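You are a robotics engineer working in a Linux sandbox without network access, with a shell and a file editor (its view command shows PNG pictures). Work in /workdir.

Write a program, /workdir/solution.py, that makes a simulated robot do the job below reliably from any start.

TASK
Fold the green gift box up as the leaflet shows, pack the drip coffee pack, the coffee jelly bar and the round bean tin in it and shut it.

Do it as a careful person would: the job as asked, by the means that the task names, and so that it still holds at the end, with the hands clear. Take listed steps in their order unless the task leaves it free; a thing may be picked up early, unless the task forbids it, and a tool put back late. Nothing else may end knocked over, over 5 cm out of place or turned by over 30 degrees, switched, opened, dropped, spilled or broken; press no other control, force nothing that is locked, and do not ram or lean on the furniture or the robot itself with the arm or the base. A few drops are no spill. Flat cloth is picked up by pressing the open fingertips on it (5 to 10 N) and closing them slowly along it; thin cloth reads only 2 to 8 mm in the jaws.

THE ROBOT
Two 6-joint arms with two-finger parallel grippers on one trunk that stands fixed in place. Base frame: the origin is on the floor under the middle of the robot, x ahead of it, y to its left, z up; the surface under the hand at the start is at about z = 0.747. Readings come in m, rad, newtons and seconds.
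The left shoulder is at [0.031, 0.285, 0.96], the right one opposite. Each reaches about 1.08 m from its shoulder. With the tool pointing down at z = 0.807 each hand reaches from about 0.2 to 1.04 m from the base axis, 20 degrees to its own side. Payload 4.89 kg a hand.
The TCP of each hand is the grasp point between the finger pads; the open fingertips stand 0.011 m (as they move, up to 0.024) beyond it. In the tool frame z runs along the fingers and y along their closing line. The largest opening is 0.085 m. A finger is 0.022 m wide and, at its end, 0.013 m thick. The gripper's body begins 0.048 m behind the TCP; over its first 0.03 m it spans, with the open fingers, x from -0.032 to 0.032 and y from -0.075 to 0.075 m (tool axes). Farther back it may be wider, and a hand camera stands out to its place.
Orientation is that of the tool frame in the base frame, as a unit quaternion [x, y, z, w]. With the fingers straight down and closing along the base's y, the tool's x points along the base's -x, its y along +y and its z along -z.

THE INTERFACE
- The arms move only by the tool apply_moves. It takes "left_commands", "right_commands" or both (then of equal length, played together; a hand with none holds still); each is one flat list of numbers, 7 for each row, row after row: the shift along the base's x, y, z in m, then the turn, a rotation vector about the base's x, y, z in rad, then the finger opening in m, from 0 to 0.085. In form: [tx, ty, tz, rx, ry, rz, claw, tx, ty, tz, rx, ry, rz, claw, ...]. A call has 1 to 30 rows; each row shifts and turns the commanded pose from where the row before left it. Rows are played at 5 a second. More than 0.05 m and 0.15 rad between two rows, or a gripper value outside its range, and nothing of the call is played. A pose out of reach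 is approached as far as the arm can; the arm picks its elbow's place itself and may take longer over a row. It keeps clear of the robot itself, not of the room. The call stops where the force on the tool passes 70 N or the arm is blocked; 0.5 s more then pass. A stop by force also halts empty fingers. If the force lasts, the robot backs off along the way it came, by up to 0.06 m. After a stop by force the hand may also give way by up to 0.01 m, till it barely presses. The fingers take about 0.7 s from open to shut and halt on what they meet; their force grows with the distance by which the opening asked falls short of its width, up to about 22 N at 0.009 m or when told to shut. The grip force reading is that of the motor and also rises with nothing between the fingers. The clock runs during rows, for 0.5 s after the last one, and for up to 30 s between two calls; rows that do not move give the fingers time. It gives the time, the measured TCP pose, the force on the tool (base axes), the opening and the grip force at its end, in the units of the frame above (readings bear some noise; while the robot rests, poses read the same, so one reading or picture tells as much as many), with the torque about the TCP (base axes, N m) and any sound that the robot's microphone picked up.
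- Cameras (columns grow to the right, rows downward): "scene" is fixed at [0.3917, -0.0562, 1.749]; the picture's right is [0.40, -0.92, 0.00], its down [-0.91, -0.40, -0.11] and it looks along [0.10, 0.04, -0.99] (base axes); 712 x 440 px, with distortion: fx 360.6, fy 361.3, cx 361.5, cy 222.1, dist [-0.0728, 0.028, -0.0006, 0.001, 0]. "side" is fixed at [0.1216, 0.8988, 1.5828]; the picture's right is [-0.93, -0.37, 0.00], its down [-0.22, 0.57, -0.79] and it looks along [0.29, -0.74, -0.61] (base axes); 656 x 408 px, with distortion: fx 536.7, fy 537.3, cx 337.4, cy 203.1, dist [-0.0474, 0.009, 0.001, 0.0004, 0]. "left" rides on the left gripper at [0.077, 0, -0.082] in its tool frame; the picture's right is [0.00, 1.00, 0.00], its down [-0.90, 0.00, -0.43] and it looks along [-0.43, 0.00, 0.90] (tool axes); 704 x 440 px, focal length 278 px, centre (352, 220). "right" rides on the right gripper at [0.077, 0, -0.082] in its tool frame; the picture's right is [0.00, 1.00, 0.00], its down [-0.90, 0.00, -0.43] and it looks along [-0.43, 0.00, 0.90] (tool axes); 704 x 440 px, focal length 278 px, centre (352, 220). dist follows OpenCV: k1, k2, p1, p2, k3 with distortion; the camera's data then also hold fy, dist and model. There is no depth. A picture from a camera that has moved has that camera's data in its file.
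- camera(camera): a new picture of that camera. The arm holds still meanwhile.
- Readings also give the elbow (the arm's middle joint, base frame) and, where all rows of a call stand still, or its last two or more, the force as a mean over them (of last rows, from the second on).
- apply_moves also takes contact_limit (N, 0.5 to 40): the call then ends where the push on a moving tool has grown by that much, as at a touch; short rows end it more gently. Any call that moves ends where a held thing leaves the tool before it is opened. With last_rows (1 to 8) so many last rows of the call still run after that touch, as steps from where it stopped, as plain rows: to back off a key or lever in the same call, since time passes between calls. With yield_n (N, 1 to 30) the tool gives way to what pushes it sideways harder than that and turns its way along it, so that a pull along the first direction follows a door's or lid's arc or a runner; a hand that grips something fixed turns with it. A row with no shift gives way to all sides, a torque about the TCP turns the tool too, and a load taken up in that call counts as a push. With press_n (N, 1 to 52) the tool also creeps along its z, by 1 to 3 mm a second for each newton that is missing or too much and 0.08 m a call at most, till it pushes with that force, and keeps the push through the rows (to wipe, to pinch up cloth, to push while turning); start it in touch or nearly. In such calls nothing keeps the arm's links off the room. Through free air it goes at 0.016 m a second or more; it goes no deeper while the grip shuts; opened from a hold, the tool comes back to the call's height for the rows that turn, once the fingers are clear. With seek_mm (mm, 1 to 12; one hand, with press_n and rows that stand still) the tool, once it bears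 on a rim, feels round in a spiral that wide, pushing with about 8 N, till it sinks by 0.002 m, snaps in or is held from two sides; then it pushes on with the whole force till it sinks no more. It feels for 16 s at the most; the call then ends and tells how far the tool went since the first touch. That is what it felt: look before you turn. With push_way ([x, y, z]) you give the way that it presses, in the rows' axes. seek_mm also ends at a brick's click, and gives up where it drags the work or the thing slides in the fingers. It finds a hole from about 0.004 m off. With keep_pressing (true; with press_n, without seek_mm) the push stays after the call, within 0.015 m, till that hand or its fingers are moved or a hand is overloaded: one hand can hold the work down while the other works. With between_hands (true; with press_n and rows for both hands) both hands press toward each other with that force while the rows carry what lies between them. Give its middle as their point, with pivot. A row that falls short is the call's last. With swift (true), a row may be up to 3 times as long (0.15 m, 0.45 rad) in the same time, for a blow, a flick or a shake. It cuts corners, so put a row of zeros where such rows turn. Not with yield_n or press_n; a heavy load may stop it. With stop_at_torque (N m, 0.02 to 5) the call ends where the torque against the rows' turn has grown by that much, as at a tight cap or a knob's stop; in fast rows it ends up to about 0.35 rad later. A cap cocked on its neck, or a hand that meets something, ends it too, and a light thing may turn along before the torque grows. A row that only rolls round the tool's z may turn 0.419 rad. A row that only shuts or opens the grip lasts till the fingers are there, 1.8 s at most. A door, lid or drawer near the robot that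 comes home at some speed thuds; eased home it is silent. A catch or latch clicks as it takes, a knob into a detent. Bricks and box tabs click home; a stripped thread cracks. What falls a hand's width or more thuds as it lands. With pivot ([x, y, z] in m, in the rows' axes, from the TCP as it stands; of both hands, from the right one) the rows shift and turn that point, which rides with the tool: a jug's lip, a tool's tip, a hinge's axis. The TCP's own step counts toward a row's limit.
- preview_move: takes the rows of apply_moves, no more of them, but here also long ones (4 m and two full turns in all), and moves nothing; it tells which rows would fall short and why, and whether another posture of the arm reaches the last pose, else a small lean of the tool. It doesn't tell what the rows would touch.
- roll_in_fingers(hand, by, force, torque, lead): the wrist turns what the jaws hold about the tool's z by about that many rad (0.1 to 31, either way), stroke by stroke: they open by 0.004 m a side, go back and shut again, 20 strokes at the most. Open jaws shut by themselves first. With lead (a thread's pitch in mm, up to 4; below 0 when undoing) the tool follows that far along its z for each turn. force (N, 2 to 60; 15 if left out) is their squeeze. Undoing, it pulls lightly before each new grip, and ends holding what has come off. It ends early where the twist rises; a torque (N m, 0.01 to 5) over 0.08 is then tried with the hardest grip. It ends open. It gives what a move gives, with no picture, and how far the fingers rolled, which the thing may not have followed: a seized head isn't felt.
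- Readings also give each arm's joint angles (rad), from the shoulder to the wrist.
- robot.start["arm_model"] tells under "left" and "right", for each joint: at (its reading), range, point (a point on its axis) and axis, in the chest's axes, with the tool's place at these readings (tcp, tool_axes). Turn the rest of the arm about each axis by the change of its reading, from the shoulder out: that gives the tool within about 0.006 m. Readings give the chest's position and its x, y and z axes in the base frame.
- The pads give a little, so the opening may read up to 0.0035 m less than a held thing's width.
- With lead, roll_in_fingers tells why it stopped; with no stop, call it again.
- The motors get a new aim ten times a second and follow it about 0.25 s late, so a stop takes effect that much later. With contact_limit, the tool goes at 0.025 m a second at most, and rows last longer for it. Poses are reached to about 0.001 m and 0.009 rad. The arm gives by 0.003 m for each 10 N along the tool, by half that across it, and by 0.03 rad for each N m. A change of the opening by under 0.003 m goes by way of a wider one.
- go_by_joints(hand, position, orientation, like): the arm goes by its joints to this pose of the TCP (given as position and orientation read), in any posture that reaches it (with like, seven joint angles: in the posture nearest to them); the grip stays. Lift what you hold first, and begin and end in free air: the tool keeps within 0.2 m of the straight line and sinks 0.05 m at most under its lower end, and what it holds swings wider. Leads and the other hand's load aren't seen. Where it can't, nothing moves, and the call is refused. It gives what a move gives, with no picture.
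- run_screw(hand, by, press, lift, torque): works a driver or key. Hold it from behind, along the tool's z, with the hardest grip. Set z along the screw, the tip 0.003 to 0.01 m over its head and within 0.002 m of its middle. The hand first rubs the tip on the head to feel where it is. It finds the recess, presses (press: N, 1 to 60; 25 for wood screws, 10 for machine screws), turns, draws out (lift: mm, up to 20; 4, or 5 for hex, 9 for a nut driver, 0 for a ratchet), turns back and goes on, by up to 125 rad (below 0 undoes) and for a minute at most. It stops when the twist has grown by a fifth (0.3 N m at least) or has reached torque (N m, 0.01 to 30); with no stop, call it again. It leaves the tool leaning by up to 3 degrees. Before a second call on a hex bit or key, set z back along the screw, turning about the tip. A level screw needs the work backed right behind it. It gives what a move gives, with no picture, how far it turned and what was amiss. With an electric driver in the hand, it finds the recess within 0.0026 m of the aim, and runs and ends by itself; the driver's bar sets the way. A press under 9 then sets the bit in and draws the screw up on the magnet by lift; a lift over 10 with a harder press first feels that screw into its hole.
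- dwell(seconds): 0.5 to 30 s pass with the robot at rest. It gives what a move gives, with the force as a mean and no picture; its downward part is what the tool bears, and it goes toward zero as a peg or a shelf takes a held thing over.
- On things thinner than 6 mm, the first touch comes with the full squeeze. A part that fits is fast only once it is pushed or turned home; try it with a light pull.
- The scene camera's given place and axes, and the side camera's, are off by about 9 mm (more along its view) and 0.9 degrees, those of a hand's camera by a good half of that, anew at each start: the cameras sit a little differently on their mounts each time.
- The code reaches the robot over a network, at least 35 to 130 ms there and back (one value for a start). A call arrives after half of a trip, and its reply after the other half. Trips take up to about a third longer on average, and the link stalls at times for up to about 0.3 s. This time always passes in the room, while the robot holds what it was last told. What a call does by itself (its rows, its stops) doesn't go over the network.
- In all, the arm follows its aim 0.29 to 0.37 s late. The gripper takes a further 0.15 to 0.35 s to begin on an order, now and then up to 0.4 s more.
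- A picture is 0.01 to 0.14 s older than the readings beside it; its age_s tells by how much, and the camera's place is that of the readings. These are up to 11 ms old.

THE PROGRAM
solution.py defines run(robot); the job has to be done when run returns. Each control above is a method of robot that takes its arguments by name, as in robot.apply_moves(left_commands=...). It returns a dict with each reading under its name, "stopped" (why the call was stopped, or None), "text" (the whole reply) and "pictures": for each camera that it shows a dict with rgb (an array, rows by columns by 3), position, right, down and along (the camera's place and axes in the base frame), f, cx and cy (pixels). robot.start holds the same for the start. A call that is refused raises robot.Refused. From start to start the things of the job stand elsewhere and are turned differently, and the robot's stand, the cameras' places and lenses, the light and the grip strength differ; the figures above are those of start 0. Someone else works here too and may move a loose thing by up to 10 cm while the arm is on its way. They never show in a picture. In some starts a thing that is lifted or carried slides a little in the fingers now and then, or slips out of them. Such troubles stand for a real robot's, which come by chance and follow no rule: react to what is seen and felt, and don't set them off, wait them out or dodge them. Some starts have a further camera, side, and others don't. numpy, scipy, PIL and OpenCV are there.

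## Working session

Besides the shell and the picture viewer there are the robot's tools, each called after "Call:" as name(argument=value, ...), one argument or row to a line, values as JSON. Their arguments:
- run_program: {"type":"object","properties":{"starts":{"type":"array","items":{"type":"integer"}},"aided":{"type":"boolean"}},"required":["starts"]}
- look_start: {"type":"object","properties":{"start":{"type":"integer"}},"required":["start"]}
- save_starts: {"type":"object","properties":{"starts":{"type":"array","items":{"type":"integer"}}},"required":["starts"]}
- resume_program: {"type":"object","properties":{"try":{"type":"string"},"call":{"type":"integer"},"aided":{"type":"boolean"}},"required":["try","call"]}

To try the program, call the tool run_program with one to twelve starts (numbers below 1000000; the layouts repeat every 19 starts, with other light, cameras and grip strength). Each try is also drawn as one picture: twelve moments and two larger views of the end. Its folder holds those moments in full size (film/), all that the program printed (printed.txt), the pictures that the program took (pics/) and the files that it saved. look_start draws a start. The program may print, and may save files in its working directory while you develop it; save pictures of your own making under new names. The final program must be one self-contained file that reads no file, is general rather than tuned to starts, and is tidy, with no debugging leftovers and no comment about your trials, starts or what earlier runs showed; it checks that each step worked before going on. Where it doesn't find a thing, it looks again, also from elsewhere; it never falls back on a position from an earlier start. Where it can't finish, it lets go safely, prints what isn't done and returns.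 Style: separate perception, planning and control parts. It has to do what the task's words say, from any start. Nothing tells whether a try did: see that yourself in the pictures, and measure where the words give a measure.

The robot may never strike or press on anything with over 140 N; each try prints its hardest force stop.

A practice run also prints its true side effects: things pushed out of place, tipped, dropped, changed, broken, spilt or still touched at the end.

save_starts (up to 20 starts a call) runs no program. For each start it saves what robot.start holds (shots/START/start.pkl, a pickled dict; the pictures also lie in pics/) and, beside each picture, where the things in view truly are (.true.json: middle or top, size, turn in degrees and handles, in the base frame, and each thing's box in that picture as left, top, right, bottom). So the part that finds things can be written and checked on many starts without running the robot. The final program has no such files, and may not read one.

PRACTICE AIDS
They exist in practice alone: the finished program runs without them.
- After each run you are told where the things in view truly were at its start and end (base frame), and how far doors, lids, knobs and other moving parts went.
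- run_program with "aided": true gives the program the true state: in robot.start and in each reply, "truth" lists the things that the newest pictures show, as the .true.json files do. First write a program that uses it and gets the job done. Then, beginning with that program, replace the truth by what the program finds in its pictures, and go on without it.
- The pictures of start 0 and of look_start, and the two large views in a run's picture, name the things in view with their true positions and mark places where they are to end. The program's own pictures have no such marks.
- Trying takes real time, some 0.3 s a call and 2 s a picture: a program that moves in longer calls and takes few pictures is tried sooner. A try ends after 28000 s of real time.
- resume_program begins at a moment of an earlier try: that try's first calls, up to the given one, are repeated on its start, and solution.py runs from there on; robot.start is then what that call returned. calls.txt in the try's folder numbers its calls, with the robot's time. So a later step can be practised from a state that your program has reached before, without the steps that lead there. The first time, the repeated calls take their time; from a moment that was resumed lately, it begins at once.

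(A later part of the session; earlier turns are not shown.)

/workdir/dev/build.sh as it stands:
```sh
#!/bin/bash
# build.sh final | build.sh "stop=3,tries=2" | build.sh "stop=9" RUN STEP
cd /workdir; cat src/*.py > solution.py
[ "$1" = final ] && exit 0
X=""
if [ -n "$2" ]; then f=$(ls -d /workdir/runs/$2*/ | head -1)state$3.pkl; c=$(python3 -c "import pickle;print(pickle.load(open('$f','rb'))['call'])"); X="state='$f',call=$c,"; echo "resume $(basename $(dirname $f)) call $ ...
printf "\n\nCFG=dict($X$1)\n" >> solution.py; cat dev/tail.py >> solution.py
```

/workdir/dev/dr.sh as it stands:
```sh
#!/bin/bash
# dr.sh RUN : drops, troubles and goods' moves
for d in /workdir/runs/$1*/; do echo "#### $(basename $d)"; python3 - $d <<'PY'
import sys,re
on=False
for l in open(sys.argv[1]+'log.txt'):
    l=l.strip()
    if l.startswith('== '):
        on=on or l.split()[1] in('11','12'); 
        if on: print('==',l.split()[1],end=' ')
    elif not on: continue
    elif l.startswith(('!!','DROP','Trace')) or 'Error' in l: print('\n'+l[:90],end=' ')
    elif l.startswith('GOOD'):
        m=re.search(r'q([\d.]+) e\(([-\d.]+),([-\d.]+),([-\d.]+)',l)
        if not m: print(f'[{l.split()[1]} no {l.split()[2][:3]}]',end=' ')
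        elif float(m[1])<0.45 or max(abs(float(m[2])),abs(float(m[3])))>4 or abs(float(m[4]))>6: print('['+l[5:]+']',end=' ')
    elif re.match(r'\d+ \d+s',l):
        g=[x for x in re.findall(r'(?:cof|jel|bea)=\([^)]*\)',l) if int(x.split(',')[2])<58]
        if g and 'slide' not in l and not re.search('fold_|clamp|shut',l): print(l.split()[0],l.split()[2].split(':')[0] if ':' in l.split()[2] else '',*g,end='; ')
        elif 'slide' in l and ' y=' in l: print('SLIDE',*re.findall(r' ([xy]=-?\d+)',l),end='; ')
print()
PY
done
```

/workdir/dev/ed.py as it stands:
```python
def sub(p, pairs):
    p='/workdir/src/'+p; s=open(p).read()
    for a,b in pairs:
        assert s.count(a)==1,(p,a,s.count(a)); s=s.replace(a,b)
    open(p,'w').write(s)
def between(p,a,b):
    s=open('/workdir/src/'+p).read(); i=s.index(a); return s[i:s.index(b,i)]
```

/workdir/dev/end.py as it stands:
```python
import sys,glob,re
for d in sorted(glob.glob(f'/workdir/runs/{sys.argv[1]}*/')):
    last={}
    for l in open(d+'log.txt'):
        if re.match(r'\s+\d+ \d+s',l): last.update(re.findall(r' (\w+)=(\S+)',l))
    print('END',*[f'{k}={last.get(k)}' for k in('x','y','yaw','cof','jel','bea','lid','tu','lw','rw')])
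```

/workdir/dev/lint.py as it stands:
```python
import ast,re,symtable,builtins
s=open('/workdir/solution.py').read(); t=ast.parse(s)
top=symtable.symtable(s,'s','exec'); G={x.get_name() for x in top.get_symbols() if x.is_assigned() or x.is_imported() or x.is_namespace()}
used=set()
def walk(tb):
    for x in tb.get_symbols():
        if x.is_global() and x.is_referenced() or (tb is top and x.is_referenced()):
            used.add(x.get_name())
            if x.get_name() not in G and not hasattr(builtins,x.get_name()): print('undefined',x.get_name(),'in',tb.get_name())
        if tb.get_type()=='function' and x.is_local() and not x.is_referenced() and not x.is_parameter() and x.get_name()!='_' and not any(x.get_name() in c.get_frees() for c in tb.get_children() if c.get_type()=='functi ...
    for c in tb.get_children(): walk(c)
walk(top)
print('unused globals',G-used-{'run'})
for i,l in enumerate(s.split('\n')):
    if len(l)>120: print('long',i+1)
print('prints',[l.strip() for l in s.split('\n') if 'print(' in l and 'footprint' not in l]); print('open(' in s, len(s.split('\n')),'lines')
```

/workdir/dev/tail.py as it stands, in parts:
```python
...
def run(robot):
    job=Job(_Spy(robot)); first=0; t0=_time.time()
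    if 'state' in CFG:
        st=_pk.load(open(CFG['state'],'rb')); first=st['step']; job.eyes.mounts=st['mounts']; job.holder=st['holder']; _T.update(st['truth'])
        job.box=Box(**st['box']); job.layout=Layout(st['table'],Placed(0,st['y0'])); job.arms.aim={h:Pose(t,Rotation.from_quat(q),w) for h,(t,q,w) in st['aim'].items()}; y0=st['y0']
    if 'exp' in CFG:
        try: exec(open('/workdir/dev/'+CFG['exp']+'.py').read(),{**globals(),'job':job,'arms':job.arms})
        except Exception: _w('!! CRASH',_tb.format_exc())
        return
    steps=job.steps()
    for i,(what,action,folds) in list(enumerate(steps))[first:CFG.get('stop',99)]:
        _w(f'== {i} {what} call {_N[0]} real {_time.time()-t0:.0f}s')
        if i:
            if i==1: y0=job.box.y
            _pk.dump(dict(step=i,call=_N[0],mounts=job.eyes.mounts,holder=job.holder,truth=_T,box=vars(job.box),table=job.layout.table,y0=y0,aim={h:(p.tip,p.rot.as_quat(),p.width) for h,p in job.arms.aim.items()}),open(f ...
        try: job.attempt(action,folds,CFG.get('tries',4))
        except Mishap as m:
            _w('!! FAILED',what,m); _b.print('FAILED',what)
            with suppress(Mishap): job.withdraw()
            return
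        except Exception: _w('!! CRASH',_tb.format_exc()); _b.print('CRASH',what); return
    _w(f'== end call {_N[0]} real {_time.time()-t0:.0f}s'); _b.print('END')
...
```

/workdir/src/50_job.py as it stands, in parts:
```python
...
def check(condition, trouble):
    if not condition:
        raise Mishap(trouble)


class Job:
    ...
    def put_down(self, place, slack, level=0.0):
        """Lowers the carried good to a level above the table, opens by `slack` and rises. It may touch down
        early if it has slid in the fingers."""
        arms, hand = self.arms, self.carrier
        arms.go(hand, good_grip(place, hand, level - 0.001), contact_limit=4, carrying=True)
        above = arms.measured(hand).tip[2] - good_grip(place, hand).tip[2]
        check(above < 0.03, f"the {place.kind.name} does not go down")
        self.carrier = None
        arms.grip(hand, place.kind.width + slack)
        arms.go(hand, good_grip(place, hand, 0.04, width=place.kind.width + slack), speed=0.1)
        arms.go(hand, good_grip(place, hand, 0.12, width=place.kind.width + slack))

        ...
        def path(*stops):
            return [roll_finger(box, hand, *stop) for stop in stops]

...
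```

Call:
resume_program(
  try="058_start160",
  call=319,
  aided=true,
)

```text
start 160: the program ran to its end; ended at 779 s after 246 calls; force stops 0; side effects: none; picture: runs/070_start160/film.png
truly, at the start (base frame, m): green gift box middle [0.707, 0.159, 0.748], turned -61.0 degrees; drip coffee pack middle [0.71, 0.468, 0.758], turned -36.0 degrees; green gift box inside top [0.71, 0.161, 0.749], turned -61.0 degrees; coffee jelly bar middle [0.882, 0.33, 0.759], turned -61.0 degrees; round bean tin middle [0.702, -0.23, 0.758], turned -28.0 degrees; green gift box right front ear middle [0.687, 0.018, 0.748], turned to -0.0 degrees (shut 90.0, open 0.0); green gift box front wall middle [0.63, 0.116, 0.748], turned to 0.0 degrees (shut 90.0, open 0.0); green gift box right outer wall middle [0.767, 0.052, 0.748], turned to -0.0 degrees (shut 90.0, open 0.0); green gift box right wall top middle [0.784, 0.022, 0.748], turned to -0.0 degrees (shut 90.0, open 0.0); green gift box left inner wall middle [0.613, 0.326, 0.748], turned to -0.0 degrees (shut 90.0, open 0.0); green gift box right inner wall middle [0.8, -0.007, 0.748], turned to -0.0 degrees (shut 90.0, open 0.0); green gift box left wall top middle [0.63, 0.296, 0.748], turned to -0.0 degrees (shut 90.0, open 0.0); green gift box left back ear middle [0.726, 0.3, 0.748], turned to 0.0 degrees (shut 90.0, open 0.0); green gift box left outer wall middle [0.646, 0.267, 0.748], turned to 0.0 degrees (shut 90.0, open 0.0); green gift box left lid wing middle [0.808, 0.339, 0.748], turned to 0.0 degrees (shut 90.0, open 0.0); green gift box left front ear middle [0.576, 0.216, 0.748], turned to 0.0 degrees (shut 90.0, open 0.0)
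truly, at the end (base frame, m): green gift box middle [0.605, 0.068, 0.748], turned -90.0 degrees; drip coffee pack middle [0.599, 0.12, 0.76], turned 0.0 degrees; green gift box inside top [0.609, 0.068, 0.749], turned -90.0 degrees; coffee jelly bar middle [0.603, 0.107, 0.781], turned 1.0 degrees; round bean tin middle [0.7, -0.276, 0.758], turned -27.0 degrees; green gift box left lid wing middle [0.67, 0.175, 0.867], turned to 0.3 degrees (shut 90.0, open 0.0); green gift box right lid wing middle [0.672, -0.038, 0.867], turned to -0.9 degrees (shut 90.0, open 0.0); green gift box tuck flap middle [0.679, 0.068, 0.95], turned to 0.0 degrees (shut 90.0, open 0.0); green gift box right wall top middle [0.606, -0.021, 0.812], turned to 89.0 degrees (shut 90.0, open 0.0); green gift box left wall top middle [0.605, 0.156, 0.812], turned to 89.1 degrees (shut 90.0, open 0.0); green gift box right outer wall middle [0.606, -0.023, 0.78], turned to 89.6 degrees (shut 90.0, open 0.0); green gift box left outer wall middle [0.605, 0.159, 0.78], turned to 89.6 degrees (shut 90.0, open 0.0); green gift box right inner wall middle [0.606, -0.018, 0.781], turned to 90.4 degrees (shut 90.0, open 0.0); green gift box right back ear middle [0.639, -0.021, 0.78], turned to 89.5 degrees (shut 90.0, open 0.0); green gift box left inner wall middle [0.605, 0.154, 0.781], turned to 90.3 degrees (shut 90.0, open 0.0); green gift box right front ear middle [0.574, -0.021, 0.779], turned to 89.5 degrees (shut 90.0, open 0.0)
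truly, parts that move: green gift box right front ear turns from 90 (shut) to 0 (open) degrees: -0 at the start, -0 to 89.5 on the way, 89.5 at the end; green gift box front wall turns from 90 (shut) to 0 (open) degrees: 0 at the start, 0 to 89 on the way, 89 at the end; green gift box right outer wall turns from 90 (shut) to 0 (open) degrees: -0 at the start, -0 to 89.6 on the way, 89.6 at the end; green gift box right wall top turns from 90 (shut) to 0 (open) degrees: -0 at the start, -0 to 89 on the way, 89 at the end; green gift box left inner wall turns from 90 (shut) to 0 (open) degrees: -0 at the start, -0 to 90.3 on the way, 90.3 at the end; green gift box right inner wall turns from 90 (shut) to 0 (open) degrees: -0 at the start, -0 to 90.4 on the way, 90.4 at the end; green gift box left wall top turns from 90 (shut) to 0 (open) degrees: -0 at the start, -0 to 89.1 on the way, 89.1 at the end; green gift box left back ear turns from 90 (shut) to 0 (open) degrees: 0 at the start, 0 to 89.5 on the way, 89.5 at the end
FAILED pack the round bean tin
```

```bash
cd /workdir; dev/dr.sh 070 | cut -c1-500 | tail -n +3; python3 dev/end.py 070
```

```text
DROP coffee 0.06 row 5 0.046 340 carry cof=(598,114,28,0,90); 
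!! Trouble: the drip coffee pack is not in the fingers. [358 coffee (600,115,0) SIDE q0.39 e(2.1,0.6,0)] 362 topple cof=(599,99,30,0,122); 363 topple cof=(599,76,13,0,180); 375 push cof=(599,120,13,0,180); == 13 [389 no jel] 
DROP jelly 0.03 row 6 0.013 406 carry jel=(603,107,34,0,0); 
!! Trouble: the coffee jelly bar is not in the fingers. [424 no jel] == 14 [432 no bea] 450 put_down bea=(607,59,36,-27,0); 
!! Trouble: the round bean tin does not go down. 451 withdraw bea=(701,-276,54,-27,0); 452 withdraw bea=(700,-275,11,-27,0); [468 no bea] 486 put_down bea=(604,59,42,-27,2); 
!! Trouble: the round bean tin does not go down. 488 withdraw bea=(699,-275,16,-27,4); 489 withdraw bea=(699,-276,11,-27,0); [504 no bea] 515 pick bea=(699,-274,11,-27,0); 522 put_down bea=(605,61,43,-27,0); 
!! Trouble: the round bean tin does not go down. 524 withdraw bea=(700,-276,11,-27,0); [540 no bea] 551 pick bea=(700,-272,11,-27,0); 558 put_down bea=(606,59,42,-27,0); 
!! Trouble: the round bean tin does not go down. 
!! FAILED pack the round bean tin it failed at every try 560 withdraw bea=(700,-276,11,-27,0); 
END x=605 y=68 yaw=0 cof=(599,120,13,0,180) jel=(603,107,34,0,0) bea=(700,-276,11,-27,0) lid=-1 tu=0 lw=0 rw=-1
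```

```bash
cd /workdir; ls runs | tail -3; grep " put_down:" runs/070_start160/log.txt | cut -c1-140 | tail -5; grep -n "above" src/50_job.py | cut -c1-150
```

```text
068_start160
069_start160
070_start160
  450 635s put_down:1310<bring:1572 R[1,-1,1]w53.7 bea=(607,59,36,-27,0)
  486 679s put_down:1310<bring:1572 R[1,-1,2]w54.4 bea=(604,59,42,-27,2)
  522 723s put_down:1310<bring:1572 R[0,-1,2]w54.9 bea=(605,61,43,-27,0)
  558 766s put_down:1310<bring:1572 R[1,-1,1]w54.4 bea=(606,59,42,-27,0)
223:        """Lowers the carried good to a level above the table, opens by `slack` and rises. It may touch down
227:        above = arms.measured(hand).tip[2] - good_grip(place, hand).tip[2]
228:        check(above < 0.03, f"the {place.kind.name} does not go down")
265:            # A first small lift leaves the edge a little above the table, where the finger's face can carry it.
440:        """Slides the folded box by the top of its front wall, above any goods in it."""
```

```bash
cd /workdir; cat > /tmp/e.py <<'E'
import sys; sys.path.insert(0,'/workdir/dev')
from ed import sub, between
sub('50_job.py',[('check(above < 0.03,','check(above < 0.035,'),('''        early if it has slid in the fingers."""''','''        early if it has slid in the fingers, or if they meet another good."""''')])
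E
python3 /tmp/e.py; dev/build.sh "tries=4,drop=dict(coffee=0.06,jelly=0.04)" 058_start160 11
```

```text
resume 058_start160 call 319
```

Call:
resume_program(
  try="058_start160",
  call=319,
  aided=true,
)

```text
start 160: the program ran to its end; ended at 733 s after 170 calls; force stops 0; side effects: none; picture: runs/071_start160/film.png
truly, at the start (base frame, m): green gift box middle [0.707, 0.159, 0.748], turned -61.0 degrees; drip coffee pack middle [0.71, 0.468, 0.758], turned -36.0 degrees; green gift box inside top [0.71, 0.161, 0.749], turned -61.0 degrees; coffee jelly bar middle [0.882, 0.33, 0.759], turned -61.0 degrees; round bean tin middle [0.702, -0.23, 0.758], turned -28.0 degrees; green gift box right front ear middle [0.687, 0.018, 0.748], turned to -0.0 degrees (shut 90.0, open 0.0); green gift box front wall middle [0.63, 0.116, 0.748], turned to 0.0 degrees (shut 90.0, open 0.0); green gift box right outer wall middle [0.767, 0.052, 0.748], turned to -0.0 degrees (shut 90.0, open 0.0); green gift box right wall top middle [0.784, 0.022, 0.748], turned to -0.0 degrees (shut 90.0, open 0.0); green gift box left inner wall middle [0.613, 0.326, 0.748], turned to -0.0 degrees (shut 90.0, open 0.0); green gift box right inner wall middle [0.8, -0.007, 0.748], turned to -0.0 degrees (shut 90.0, open 0.0); green gift box left wall top middle [0.63, 0.296, 0.748], turned to -0.0 degrees (shut 90.0, open 0.0); green gift box left back ear middle [0.726, 0.3, 0.748], turned to 0.0 degrees (shut 90.0, open 0.0); green gift box left outer wall middle [0.646, 0.267, 0.748], turned to 0.0 degrees (shut 90.0, open 0.0); green gift box left lid wing middle [0.808, 0.339, 0.748], turned to 0.0 degrees (shut 90.0, open 0.0); green gift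 box left front ear middle [0.576, 0.216, 0.748], turned to 0.0 degrees (shut 90.0, open 0.0)
truly, at the end (base frame, m): green gift box middle [0.602, 0.073, 0.748], turned -96.0 degrees; drip coffee pack middle [0.599, 0.127, 0.76], turned -6.0 degrees; coffee jelly bar middle [0.601, 0.127, 0.781], turned -6.0 degrees; round bean tin middle [0.603, 0.064, 0.76], turned -32.0 degrees; green gift box right wall top middle [0.594, -0.016, 0.812], turned to 89.0 degrees (shut 90.0, open 0.0); green gift box left wall top middle [0.611, 0.161, 0.812], turned to 89.1 degrees (shut 90.0, open 0.0); green gift box right lid wing middle [0.595, -0.01, 0.787], turned to 89.0 degrees (shut 90.0, open 0.0); green gift box right outer wall middle [0.593, -0.018, 0.78], turned to 89.6 degrees (shut 90.0, open 0.0); green gift box left lid wing middle [0.612, 0.155, 0.787], turned to 89.1 degrees (shut 90.0, open 0.0); green gift box right inner wall middle [0.594, -0.013, 0.781], turned to 90.3 degrees (shut 90.0, open 0.0); green gift box left outer wall middle [0.611, 0.163, 0.78], turned to 89.6 degrees (shut 90.0, open 0.0); green gift box left front ear middle [0.579, 0.164, 0.779], turned to 89.5 degrees (shut 90.0, open 0.0); green gift box left inner wall middle [0.611, 0.158, 0.781], turned to 90.3 degrees (shut 90.0, open 0.0); green gift box right front ear middle [0.562, -0.012, 0.779], turned to 89.5 degrees (shut 90.0, open 0.0); green gift box lid middle [0.604, 0.072, 0.811], turned to 91.3 degrees (shut 90.0, open 0.0); green gift box back wall middle [0.658, 0.067, 0.78], turned to 89.2 degrees (shut 90.0, open 0.0)
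truly, parts that move: green gift box right front ear turns from 90 (shut) to 0 (open) degrees: -0 at the start, -0 to 89.5 on the way, 89.5 at the end; green gift box front wall turns from 90 (shut) to 0 (open) degrees: 0 at the start, 0 to 89 on the way, 88.8 at the end; green gift box right outer wall turns from 90 (shut) to 0 (open) degrees: -0 at the start, -0 to 89.6 on the way, 89.6 at the end; green gift box right wall top turns from 90 (shut) to 0 (open) degrees: -0 at the start, -0 to 89 on the way, 89 at the end; green gift box left inner wall turns from 90 (shut) to 0 (open) degrees: -0 at the start, -0 to 90.3 on the way, 90.3 at the end; green gift box right inner wall turns from 90 (shut) to 0 (open) degrees: -0 at the start, -0 to 90.4 on the way, 90.3 at the end; green gift box left wall top turns from 90 (shut) to 0 (open) degrees: -0 at the start, -0 to 89.1 on the way, 89.1 at the end; green gift box left back ear turns from 90 (shut) to 0 (open) degrees: 0 at the start, 0 to 89.5 on the way, 89.5 at the end
END
```

```bash
cd /workdir; dev/dr.sh 071 | cut -c1-400 | tail -n +3; python3 dev/end.py 071
```

```text
DROP coffee 0.06 row 5 0.046 340 carry cof=(595,91,13,-7,180); 
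!! Trouble: the drip coffee pack is not in the fingers. 361 push cof=(595,119,13,0,180); == 13 [375 no jel] 
DROP jelly 0.04 row 6 0.013 392 carry jel=(597,114,34,-3,0); 
!! Trouble: the coffee jelly bar is not in the fingers. [410 no jel] == 14 [418 no bea] 436 put_down bea=(607,58,27,-27,0); 437 put_down jel=(597,120,34,1,0) bea=(607,58,13,-27,0); == 15 == 16 == end 
END x=603 y=72 yaw=-6 cof=(598,126,13,-6,180) jel=(601,126,34,-6,0) bea=(602,63,13,-32,0) lid=91 tu=88 lw=89 rw=89
```

```bash
cd /workdir; dev/build.sh final; python3 dev/lint.py | grep -v "unused local"; python3 -m py_compile solution.py; awk 'length>120{print FILENAME": "FNR" too long"}' solution.py; grep -n "open(\|truth\|CFG\|pickle" solution.py; diff dev/final_061.py solution.py | grep "^>" | cut -c3-; cp solution.py dev/final_072.py; rm -rf dev/src_072; cp -r src dev/src_072
```

```text
unused globals set()
prints ['print(f"Trouble: {mishap}.")', 'print(f"Could not {what}: {mishap}.")', 'print("Not done: " + "; ".join(what for what, _, _ in steps[done:]) + ".")', 'print("The box is folded, packed and shut.")']
False 1708 lines
    """One of the goods: its size as it lies, and the colours that it is known by."""
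    length: float = field(compare=False)
    width: float = field(compare=False)
    height: float = field(compare=False)
    mark: str = field(compare=False)
    body: str = field(compare=False)
    underside: str = field(compare=False)
    @property
    def is_tall(self):
        return self.height > 2 * self.width

    def tumbled(self):
        """The other ways in which it may lie after a fall: face down, and on its side."""
        face_down = replace(self, mark=self.underside)
        return [face_down, replace(face_down, width=self.height, height=self.width)]

DRIP = Kind("drip coffee pack", 0.085, 0.052, 0.022, "blue", "pale", "pale")
JELLY = Kind("coffee jelly bar", 0.090, 0.032, 0.020, "red", "red", "red")
TIN = Kind("round bean tin", 0.055, 0.055, 0.022, "gold", "dark", "gold")
def fit_likely_goods(views, kind, region):
    """What fit_good makes of the places in a region of the grid that look most like this kind."""
    return found


def find_good(views, kind, region, fallen, least=0.35):
    """The good of this kind within a region, or None if nothing there has the `least` quality. One that has
    fallen need not lie face up; its other faces are plain, so it must then match better and be well inside."""
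    good, quality = max(fit_likely_goods(views, kind, region), key=lambda pair: pair[1], default=(None, 0.0))
    goods = [good] if quality > least else []
    for tumbled in kind.tumbled() if fallen else ():
        goods += [good for good, quality in fit_likely_goods(views, tumbled, region)
                  if quality > least + 0.15 and region[footprint(good, 0)].mean() > 0.7]
    return Evidence(views, {kind.mark, kind.body}, ("wood", "card")).best(goods) if goods else None
    """Whether a good in the box is low, square and far enough toward its end to leave room for the tin."""
    return good.kind == TIN or (not good.kind.is_tall and short < 0.004 and abs(wrap(good.yaw - box.yaw, 180)) < 6)
def toppling(box, good):
    """A fingertip's place on top of a tall good, and the shift that tips it toward where there is room."""
    u, v, _ = box.local(good.centre)
    way = np.sign(SLOTS[good.kind][1])
    if way * v + good.kind.width / 2 + good.kind.height > FLOOR_V - 0.008:
        way = -way
    return box.hand((u, v, good.kind.height + 2 * HALF_CARD), DOWN), box.way(0, way * 0.03, 0)


        self.fallen = set()             # the kinds that may have tumbled, since carrying them went wrong
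        if self.carrier:
            self.fallen.add(self.load.kind)
            found = {kind: found.get(kind) or find_good(views, kind, self.layout.table, kind in self.fallen)
                     for kind in kinds}
            known, good = good, find_good(self.eyes.views(hand), kind, around(good, 0.16), kind in self.fallen)
        width = good.kind.width + 0.02
        self.check_grip(hand, good.kind)
        early if it has slid in the fingers, or if they meet another good."""
        check(above < 0.035, f"the {place.kind.name} does not go down")
        hand, v, (start, end), nudges = "left", 0.0, SLOTS[kind], 0
        for _ in range(6):
                self.park()
                good, = self.find(kind)
                if is_in_box(good, self.box):       # it lies on another good, which leaves the lid room enough
                    return
                hand, v = self.bring(good), start
            elif nudges < 3 and not is_in_place(good, self.box):
                nudge = self.topple if good.kind.is_tall else self.push
                nudge(good, hand)
                v, nudges = end, nudges + 1
                self.park(hand)
                return
        """The good of this kind in the box, or None. It takes two views to tell how a fallen one lies."""
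        views, fallen = [], kind in self.fallen
        for place in (-0.05, 0.05) if fallen else (v,):
            self.arms.go(hand, over_box(self.box, place), rest=1)
            views += [view for view in self.look() if view.name == hand]
        good = find_good(views, kind, around(self.box, FLOOR_V), fallen, 0.12)
    def bring(self, good):
        kind = good.kind
        self.carry(way_to_box(self.arms.aim[hand], hand, self.box, self.load.kind))
        slot = in_box(self.box, self.load.kind, SLOTS[kind][0])
        self.put_down(slot, 0.005, BETWEEN if kind == TIN else 2 * HALF_CARD)

    def topple(self, good, hand):
        """Lays a good flat that stands tall in the box, where a push would lean it on the wall."""
        arms, (top, shift) = self.arms, toppling(self.box, good)
        arms.go(hand, top.shifted(0.012 * Z))
        arms.go(hand, top.shifted(0.002 * Z), speed=0.05)
        arms.press(hand, 4)
        arms.shift(hand, shift, speed=0.04, press_n=4, push_way=[0, 0, -1])
        arms.lift_off(hand, HIGH * Z)
```

Call:
run_program(
  starts=[229,230,232,233,235,236,238,240,244,247,265,280],
)

```text
start 229: the program ran to its end; ended at 688 s after 449 calls; force stops 0; side effects: none; picture: runs/072_start229/film.png
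truly, at the start (base frame, m): green gift box middle [0.687, -0.023, 0.748], turned -108.0 degrees; drip coffee pack middle [0.653, 0.31, 0.758], turned 94.0 degrees; green gift box inside top [0.691, -0.024, 0.749], turned -108.0 degrees; coffee jelly bar middle [0.779, 0.296, 0.757], turned -14.0 degrees; round bean tin middle [0.582, -0.368, 0.758], turned -103.0 degrees; green gift box right inner wall middle [0.628, -0.205, 0.748], turned to 0.0 degrees (shut 90.0, open 0.0); green gift box right wall top middle [0.639, -0.173, 0.748], turned to 0.0 degrees (shut 90.0, open 0.0); green gift box right outer wall middle [0.649, -0.14, 0.748], turned to -0.0 degrees (shut 90.0, open 0.0); green gift box right back ear middle [0.735, -0.158, 0.748], turned to 0.0 degrees (shut 90.0, open 0.0); green gift box right front ear middle [0.57, -0.104, 0.748], turned to -0.0 degrees (shut 90.0, open 0.0); green gift box right lid wing middle [0.822, -0.179, 0.748], turned to 0.0 degrees (shut 90.0, open 0.0); green gift box left front ear middle [0.64, 0.111, 0.748], turned to -0.0 degrees (shut 90.0, open 0.0); green gift box left inner wall middle [0.746, 0.159, 0.748], turned to 0.0 degrees (shut 90.0, open 0.0); green gift box back wall middle [0.771, -0.05, 0.748], turned to -0.0 degrees (shut 90.0, open 0.0); green gift box front wall middle [0.604, 0.004, 0.748], turned to 0.0 degrees (shut 90.0, open 0.0); green gift box left wall top middle [0.736, 0.126, 0.748], turned to 0.0 degrees (shut 90.0, open 0.0)
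truly, at the end (base frame, m): green gift box middle [0.601, 0.067, 0.748], turned -88.0 degrees; drip coffee pack middle [0.597, 0.117, 0.76], turned -178.0 degrees; green gift box inside top [0.605, 0.067, 0.749], turned -88.0 degrees; coffee jelly bar middle [0.6, 0.007, 0.759], turned -1.0 degrees; round bean tin middle [0.6, 0.057, 0.76], turned -102.0 degrees; green gift box left wall top middle [0.598, 0.156, 0.812], turned to 88.4 degrees (shut 90.0, open 0.0); green gift box right wall top middle [0.604, -0.022, 0.812], turned to 88.7 degrees (shut 90.0, open 0.0); green gift box left lid wing middle [0.597, 0.15, 0.789], turned to 89.0 degrees (shut 90.0, open 0.0); green gift box right lid wing middle [0.603, -0.016, 0.789], turned to 89.0 degrees (shut 90.0, open 0.0); green gift box left outer wall middle [0.598, 0.158, 0.78], turned to 89.6 degrees (shut 90.0, open 0.0); green gift box right outer wall middle [0.605, -0.024, 0.78], turned to 89.6 degrees (shut 90.0, open 0.0); green gift box left inner wall middle [0.598, 0.153, 0.781], turned to 91.0 degrees (shut 90.0, open 0.0); green gift box right inner wall middle [0.604, -0.019, 0.781], turned to 90.7 degrees (shut 90.0, open 0.0); green gift box left back ear middle [0.629, 0.157, 0.778], turned to 89.5 degrees (shut 90.0, open 0.0); green gift box right front ear middle [0.573, -0.023, 0.779], turned to 89.5 degrees (shut 90.0, open 0.0); green gift box left front ear middle [0.566, 0.154, 0.779], turned to 89.5 degrees (shut 90.0, open 0.0)
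truly, parts that move: green gift box right inner wall turns from 90 (shut) to 0 (open) degrees: 0 at the start, 0 to 96.8 on the way, 90.7 at the end; green gift box right wall top turns from 90 (shut) to 0 (open) degrees: 0 at the start, -0.3 to 103.5 on the way, 88.7 at the end; green gift box right outer wall turns from 90 (shut) to 0 (open) degrees: -0 at the start, -0.5 to 94.6 on the way, 89.6 at the end; green gift box right back ear turns from 90 (shut) to 0 (open) degrees: 0 at the start, 0 to 143.4 on the way, 89.5 at the end; green gift box right front ear turns from 90 (shut) to 0 (open) degrees: -0 at the start, -0.3 to 137.3 on the way, 89.5 at the end; green gift box right lid wing turns from 90 (shut) to 0 (open) degrees: 0 at the start, -8.3 to 93.8 on the way, 89 at the end; green gift box left front ear turns from 90 (shut) to 0 (open) degrees: -0 at the start, -0.3 to 135.7 on the way, 89.5 at the end; green gift box left inner wall turns from 90 (shut) to 0 (open) degrees: 0 at the start, 0 to 97 on the way, 91 at the end
The box is folded, packed and shut.

start 230: the program ran to its end; ended at 694 s after 449 calls; force stops 0; side effects: none; picture: runs/072_start230/film.png
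truly, at the start (base frame, m): green gift box middle [0.577, 0.059, 0.748], turned -86.0 degrees; drip coffee pack middle [0.732, 0.291, 0.758], turned 34.0 degrees; green gift box inside top [0.581, 0.059, 0.749], turned -86.0 degrees; coffee jelly bar middle [0.576, 0.313, 0.758], turned 148.0 degrees; round bean tin middle [0.675, -0.263, 0.758], turned 147.0 degrees; green gift box left inner wall middle [0.562, 0.249, 0.748], turned to -0.0 degrees (shut 90.0, open 0.0); green gift box left wall top middle [0.565, 0.215, 0.748], turned to -0.0 degrees (shut 90.0, open 0.0); green gift box left back ear middle [0.654, 0.178, 0.748], turned to 0.0 degrees (shut 90.0, open 0.0); green gift box right inner wall middle [0.591, -0.132, 0.748], turned to -0.0 degrees (shut 90.0, open 0.0); green gift box right wall top middle [0.589, -0.098, 0.748], turned to -0.0 degrees (shut 90.0, open 0.0); green gift box left outer wall middle [0.567, 0.181, 0.748], turned to -0.0 degrees (shut 90.0, open 0.0); green gift box right outer wall middle [0.586, -0.064, 0.748], turned to -0.0 degrees (shut 90.0, open 0.0); green gift box right front ear middle [0.499, -0.061, 0.748], turned to -0.0 degrees (shut 90.0, open 0.0); green gift box left lid wing middle [0.744, 0.178, 0.748], turned to 0.0 degrees (shut 90.0, open 0.0); green gift box right back ear middle [0.671, -0.048, 0.748], turned to 0.0 degrees (shut 90.0, open 0.0); green gift box left front ear middle [0.482, 0.165, 0.748], turned to -0.0 degrees (shut 90.0, open 0.0)
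truly, at the end (base frame, m): green gift box middle [0.594, 0.068, 0.748], turned -90.0 degrees; drip coffee pack middle [0.592, 0.118, 0.76], turned 0.0 degrees; green gift box inside top [0.598, 0.068, 0.749], turned -90.0 degrees; coffee jelly bar middle [0.592, 0.008, 0.759], turned 180.0 degrees; round bean tin middle [0.593, 0.058, 0.76], turned 146.0 degrees; green gift box left wall top middle [0.593, 0.157, 0.812], turned to 88.3 degrees (shut 90.0, open 0.0); green gift box right wall top middle [0.595, -0.021, 0.812], turned to 87.8 degrees (shut 90.0, open 0.0); green gift box left lid wing middle [0.592, 0.151, 0.789], turned to 89.0 degrees (shut 90.0, open 0.0); green gift box right lid wing middle [0.593, -0.015, 0.789], turned to 89.0 degrees (shut 90.0, open 0.0); green gift box left outer wall middle [0.593, 0.159, 0.78], turned to 89.6 degrees (shut 90.0, open 0.0); green gift box right outer wall middle [0.595, -0.023, 0.78], turned to 89.6 degrees (shut 90.0, open 0.0); green gift box left inner wall middle [0.593, 0.154, 0.781], turned to 91.0 degrees (shut 90.0, open 0.0); green gift box right inner wall middle [0.595, -0.018, 0.781], turned to 91.6 degrees (shut 90.0, open 0.0); green gift box left front ear middle [0.561, 0.156, 0.779], turned to 89.5 degrees (shut 90.0, open 0.0); green gift box right front ear middle [0.563, -0.021, 0.779], turned to 89.5 degrees (shut 90.0, open 0.0); green gift box left back ear middle [0.624, 0.157, 0.778], turned to 89.5 degrees (shut 90.0, open 0.0)
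truly, parts that move: green gift box left inner wall turns from 90 (shut) to 0 (open) degrees: -0 at the start, -0 to 94.6 on the way, 91 at the end; green gift box left wall top turns from 90 (shut) to 0 (open) degrees: -0 at the start, -0.1 to 103 on the way, 88.3 at the end; green gift box left back ear turns from 90 (shut) to 0 (open) degrees: 0 at the start, 0 to 138.5 on the way, 89.5 at the end; green gift box right inner wall turns from 90 (shut) to 0 (open) degrees: -0 at the start, -0.1 to 92.2 on the way, 91.6 at the end; green gift box right wall top turns from 90 (shut) to 0 (open) degrees: -0 at the start, -0.2 to 103.1 on the way, 87.8 at the end; green gift box left outer wall turns from 90 (shut) to 0 (open) degrees: -0 at the start, -0 to 90.3 on the way, 89.6 at the end; green gift box right outer wall turns from 90 (shut) to 0 (open) degrees: -0 at the start, -0 to 90.3 on the way, 89.6 at the end; green gift box right front ear turns from 90 (shut) to 0 (open) degrees: -0 at the start, -0 to 134.2 on the way, 89.5 at the end
The box is folded, packed and shut.

start 232: the program ran to its end; ended at 738 s after 481 calls; force stops 0; side effects: none; picture: runs/072_start232/film.png
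truly, at the start (base frame, m): green gift box middle [0.591, 0.075, 0.748], turned -53.0 degrees; drip coffee pack middle [0.657, 0.33, 0.759], turned -118.0 degrees; green gift box inside top [0.594, 0.078, 0.749], turned -53.0 degrees; coffee jelly bar middle [0.762, 0.303, 0.759], turned -56.0 degrees; round bean tin middle [0.691, -0.338, 0.758], turned 154.0 degrees; green gift box left back ear middle [0.592, 0.218, 0.748], turned to 0.0 degrees (shut 90.0, open 0.0); green gift box left lid wing middle [0.668, 0.266, 0.748], turned to -0.0 degrees (shut 90.0, open 0.0); green gift box left inner wall middle [0.476, 0.228, 0.748], turned to -0.0 degrees (shut 90.0, open 0.0); green gift box left wall top middle [0.496, 0.201, 0.748], turned to -0.0 degrees (shut 90.0, open 0.0); green gift box left outer wall middle [0.517, 0.174, 0.748], turned to 0.0 degrees (shut 90.0, open 0.0); green gift box right front ear middle [0.589, -0.067, 0.748], turned to -0.0 degrees (shut 90.0, open 0.0); green gift box right inner wall middle [0.705, -0.078, 0.748], turned to -0.0 degrees (shut 90.0, open 0.0); green gift box right wall top middle [0.685, -0.051, 0.748], turned to -0.0 degrees (shut 90.0, open 0.0); green gift box back wall middle [0.661, 0.128, 0.748], turned to -0.0 degrees (shut 90.0, open 0.0); green gift box right outer wall middle [0.664, -0.023, 0.748], turned to -0.0 degrees (shut 90.0, open 0.0); green gift box lid middle [0.731, 0.18, 0.748], turned to 0.0 degrees (shut 90.0, open 0.0)
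truly, at the end (base frame, m): green gift box middle [0.59, 0.062, 0.748], turned -90.0 degrees; drip coffee pack middle [0.588, 0.116, 0.76], turned 179.0 degrees; green gift box inside top [0.594, 0.062, 0.749], turned -90.0 degrees; coffee jelly bar middle [0.588, 0.004, 0.759], turned -2.0 degrees; round bean tin middle [0.586, 0.056, 0.76], turned 149.0 degrees; green gift box left wall top middle [0.59, 0.151, 0.812], turned to 88.2 degrees (shut 90.0, open 0.0); green gift box right wall top middle [0.589, -0.027, 0.812], turned to 88.6 degrees (shut 90.0, open 0.0); green gift box left lid wing middle [0.591, 0.145, 0.788], turned to 89.0 degrees (shut 90.0, open 0.0); green gift box left outer wall middle [0.59, 0.153, 0.78], turned to 89.6 degrees (shut 90.0, open 0.0); green gift box right lid wing middle [0.59, -0.021, 0.788], turned to 89.0 degrees (shut 90.0, open 0.0); green gift box left inner wall middle [0.59, 0.148, 0.781], turned to 91.1 degrees (shut 90.0, open 0.0); green gift box right outer wall middle [0.589, -0.029, 0.78], turned to 89.6 degrees (shut 90.0, open 0.0); green gift box left front ear middle [0.559, 0.151, 0.779], turned to 89.5 degrees (shut 90.0, open 0.0); green gift box left back ear middle [0.622, 0.151, 0.779], turned to 89.5 degrees (shut 90.0, open 0.0); green gift box right inner wall middle [0.589, -0.024, 0.781], turned to 90.7 degrees (shut 90.0, open 0.0); green gift box right back ear middle [0.621, -0.027, 0.779], turned to 89.5 degrees (shut 90.0, open 0.0)
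truly, parts that move: green gift box left back ear turns from 90 (shut) to 0 (open) degrees: 0 at the start, 0 to 138.1 on the way, 89.5 at the end; green gift box left lid wing turns from 90 (shut) to 0 (open) degrees: -0 at the start, -0 to 93.2 on the way, 89 at the end; green gift box left inner wall turns from 90 (shut) to 0 (open) degrees: -0 at the start, -0 to 96.8 on the way, 91.1 at the end; green gift box left wall top turns from 90 (shut) to 0 (open) degrees: -0 at the start, -0.3 to 103.1 on the way, 88.2 at the end; green gift box left outer wall turns from 90 (shut) to 0 (open) degrees: 0 at the start, -0.6 to 90.5 on the way, 89.6 at the end; green gift box right front ear turns from 90 (shut) to 0 (open) degrees: -0 at the start, -0 to 131.1 on the way, 89.5 at the end; green gift box right inner wall turns from 90 (shut) to 0 (open) degrees: -0 at the start, -0 to 105.5 on the way, 90.7 at the end; green gift box right wall top turns from 90 (shut) to 0 (open) degrees: -0 at the start, -0 to 100 on the way, 88.6 at the end
The box is folded, packed and shut.

start 233: the program ran to its end; ended at 707 s after 433 calls; force stops 0; side effects: none; picture: runs/072_start233/film.png
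truly, at the start (base frame, m): green gift box middle [0.719, 0.025, 0.748], turned 125.0 degrees; drip coffee pack middle [0.633, 0.453, 0.758], turned 66.0 degrees; green gift box inside top [0.715, 0.022, 0.749], turned 125.0 degrees; coffee jelly bar middle [0.96, 0.32, 0.757], turned -126.0 degrees; round bean tin middle [0.655, -0.379, 0.758], turned 170.0 degrees; green gift box left lid wing middle [0.637, -0.164, 0.748], turned to 0.0 degrees (shut 90.0, open 0.0); green gift box right inner wall middle [0.608, 0.18, 0.748], turned to 0.0 degrees (shut 90.0, open 0.0); green gift box left back ear middle [0.714, -0.118, 0.748], turned to 0.0 degrees (shut 90.0, open 0.0); green gift box right front ear middle [0.724, 0.167, 0.748], turned to -0.0 degrees (shut 90.0, open 0.0); green gift box right wall top middle [0.628, 0.153, 0.748], turned to 0.0 degrees (shut 90.0, open 0.0); green gift box right outer wall middle [0.648, 0.125, 0.748], turned to -0.0 degrees (shut 90.0, open 0.0); green gift box lid middle [0.576, -0.077, 0.748], turned to -0.0 degrees (shut 90.0, open 0.0); green gift box tuck flap middle [0.508, -0.125, 0.748], turned to -0.0 degrees (shut 90.0, open 0.0); green gift box left inner wall middle [0.829, -0.131, 0.748], turned to 0.0 degrees (shut 90.0, open 0.0); green gift box left wall top middle [0.81, -0.104, 0.748], turned to 0.0 degrees (shut 90.0, open 0.0); green gift box left outer wall middle [0.79, -0.076, 0.748], turned to -0.0 degrees (shut 90.0, open 0.0)
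truly, at the end (base frame, m): green gift box middle [0.655, 0.069, 0.748], turned -92.0 degrees; drip coffee pack middle [0.656, 0.121, 0.76], turned -2.0 degrees; green gift box inside top [0.659, 0.069, 0.749], turned -92.0 degrees; coffee jelly bar middle [0.648, 0.011, 0.759], turned 177.0 degrees; round bean tin middle [0.655, 0.062, 0.76], turned 168.0 degrees; green gift box left wall top middle [0.658, 0.158, 0.812], turned to 88.1 degrees (shut 90.0, open 0.0); green gift box right wall top middle [0.652, -0.019, 0.812], turned to 88.2 degrees (shut 90.0, open 0.0); green gift box left lid wing middle [0.659, 0.152, 0.789], turned to 89.0 degrees (shut 90.0, open 0.0); green gift box right lid wing middle [0.653, -0.014, 0.789], turned to 89.0 degrees (shut 90.0, open 0.0); green gift box left outer wall middle [0.658, 0.16, 0.78], turned to 89.6 degrees (shut 90.0, open 0.0); green gift box right outer wall middle [0.652, -0.022, 0.78], turned to 89.6 degrees (shut 90.0, open 0.0); green gift box left inner wall middle [0.658, 0.155, 0.781], turned to 91.2 degrees (shut 90.0, open 0.0); green gift box left front ear middle [0.626, 0.159, 0.779], turned to 89.5 degrees (shut 90.0, open 0.0); green gift box right inner wall middle [0.652, -0.017, 0.781], turned to 91.2 degrees (shut 90.0, open 0.0); green gift box left back ear middle [0.69, 0.157, 0.779], turned to 89.5 degrees (shut 90.0, open 0.0); green gift box right back ear middle [0.684, -0.02, 0.779], turned to 89.5 degrees (shut 90.0, open 0.0)
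truly, parts that move: green gift box left lid wing turns from 90 (shut) to 0 (open) degrees: 0 at the start, 0 to 92.6 on the way, 89 at the end; green gift box right inner wall turns from 90 (shut) to 0 (open) degrees: 0 at the start, 0 to 97.4 on the way, 91.2 at the end; green gift box left back ear turns from 90 (shut) to 0 (open) degrees: 0 at the start, 0 to 141.1 on the way, 89.5 at the end; green gift box right front ear turns from 90 (shut) to 0 (open) degrees: -0 at the start, -0 to 128.9 on the way, 89.5 at the end; green gift box right wall top turns from 90 (shut) to 0 (open) degrees: 0 at the start, -0.2 to 99.6 on the way, 88.2 at the end; green gift box right outer wall turns from 90 (shut) to 0 (open) degrees: -0 at the start, -0.4 to 90.4 on the way, 89.6 at the end; green gift box lid turns from 90 (shut) to 0 (open) degrees: -0 at the start, -6.1 to 90.2 on the way, 90.2 at the end; green gift box tuck flap turns from 90 (shut) to 0 (open) degrees: -0 at the start, -0 to 137.4 on the way, 89.2 at the end
The box is folded, packed and shut.

start 235: the program ran to its end; ended at 725 s after 469 calls; force stops 0; side effects: none; picture: runs/072_start235/film.png
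truly, at the start (base frame, m): green gift box middle [0.696, 0.031, 0.748], turned -69.0 degrees; drip coffee pack middle [0.672, 0.372, 0.758], turned 31.0 degrees; green gift box inside top [0.7, 0.033, 0.749], turned -69.0 degrees; coffee jelly bar middle [0.81, 0.257, 0.757], turned 35.0 degrees; round bean tin middle [0.635, -0.395, 0.758], turned -12.0 degrees; green gift box left inner wall middle [0.628, 0.21, 0.748], turned to 0.0 degrees (shut 90.0, open 0.0); green gift box left wall top middle [0.64, 0.178, 0.748], turned to 0.0 degrees (shut 90.0, open 0.0); green gift box left back ear middle [0.737, 0.168, 0.748], turned to 0.0 degrees (shut 90.0, open 0.0); green gift box left outer wall middle [0.653, 0.146, 0.748], turned to -0.0 degrees (shut 90.0, open 0.0); green gift box left lid wing middle [0.823, 0.193, 0.748], turned to 0.0 degrees (shut 90.0, open 0.0); green gift box right front ear middle [0.656, -0.105, 0.748], turned to -0.0 degrees (shut 90.0, open 0.0); green gift box left front ear middle [0.575, 0.106, 0.748], turned to -0.0 degrees (shut 90.0, open 0.0); green gift box front wall middle [0.614, 0.0, 0.748], turned to 0.0 degrees (shut 90.0, open 0.0); green gift box right outer wall middle [0.74, -0.084, 0.748], turned to -0.0 degrees (shut 90.0, open 0.0); green gift box right wall top middle [0.752, -0.116, 0.748], turned to 0.0 degrees (shut 90.0, open 0.0); green gift box right inner wall middle [0.764, -0.147, 0.748], turned to 0.0 degrees (shut 90.0, open 0.0)
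truly, at the end (base frame, m): green gift box middle [0.651, 0.067, 0.748], turned -91.0 degrees; drip coffee pack middle [0.648, 0.117, 0.76], turned -1.0 degrees; green gift box inside top [0.655, 0.067, 0.749], turned -91.0 degrees; coffee jelly bar middle [0.65, 0.008, 0.759], turned -1.0 degrees; round bean tin middle [0.655, 0.055, 0.76], turned -13.0 degrees; green gift box left wall top middle [0.652, 0.156, 0.812], turned to 88.4 degrees (shut 90.0, open 0.0); green gift box right wall top middle [0.65, -0.022, 0.812], turned to 88.7 degrees (shut 90.0, open 0.0); green gift box left lid wing middle [0.652, 0.15, 0.788], turned to 89.0 degrees (shut 90.0, open 0.0); green gift box right lid wing middle [0.65, -0.016, 0.788], turned to 89.0 degrees (shut 90.0, open 0.0); green gift box left outer wall middle [0.652, 0.158, 0.78], turned to 89.6 degrees (shut 90.0, open 0.0); green gift box right outer wall middle [0.65, -0.024, 0.78], turned to 89.6 degrees (shut 90.0, open 0.0); green gift box left inner wall middle [0.652, 0.153, 0.781], turned to 91.0 degrees (shut 90.0, open 0.0); green gift box left front ear middle [0.62, 0.156, 0.779], turned to 89.5 degrees (shut 90.0, open 0.0); green gift box right inner wall middle [0.65, -0.019, 0.781], turned to 90.7 degrees (shut 90.0, open 0.0); green gift box left back ear middle [0.683, 0.155, 0.778], turned to 89.5 degrees (shut 90.0, open 0.0); green gift box right front ear middle [0.618, -0.021, 0.779], turned to 89.5 degrees (shut 90.0, open 0.0)
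truly, parts that move: green gift box left inner wall turns from 90 (shut) to 0 (open) degrees: 0 at the start, 0 to 94.2 on the way, 91 at the end; green gift box left wall top turns from 90 (shut) to 0 (open) degrees: 0 at the start, -0.1 to 103.2 on the way, 88.4 at the end; green gift box left back ear turns from 90 (shut) to 0 (open) degrees: 0 at the start, 0 to 138.8 on the way, 89.5 at the end; green gift box left outer wall turns from 90 (shut) to 0 (open) degrees: -0 at the start, -0.5 to 91.2 on the way, 89.6 at the end; green gift box left lid wing turns from 90 (shut) to 0 (open) degrees: 0 at the start, 0 to 95.4 on the way, 89 at the end; green gift box right front ear turns from 90 (shut) to 0 (open) degrees: -0 at the start, -0 to 134.5 on the way, 89.5 at the end; green gift box left front ear turns from 90 (shut) to 0 (open) degrees: -0 at the start, -0 to 133.9 on the way, 89.5 at the end; green gift box front wall turns from 90 (shut) to 0 (open) degrees: 0 at the start, -25.1 to 136.8 on the way, 88.6 at the end
The box is folded, packed and shut.

start 236: the program ran to its end; ended at 730 s after 470 calls; force stops 0; side effects: none; picture: runs/072_start236/film.png
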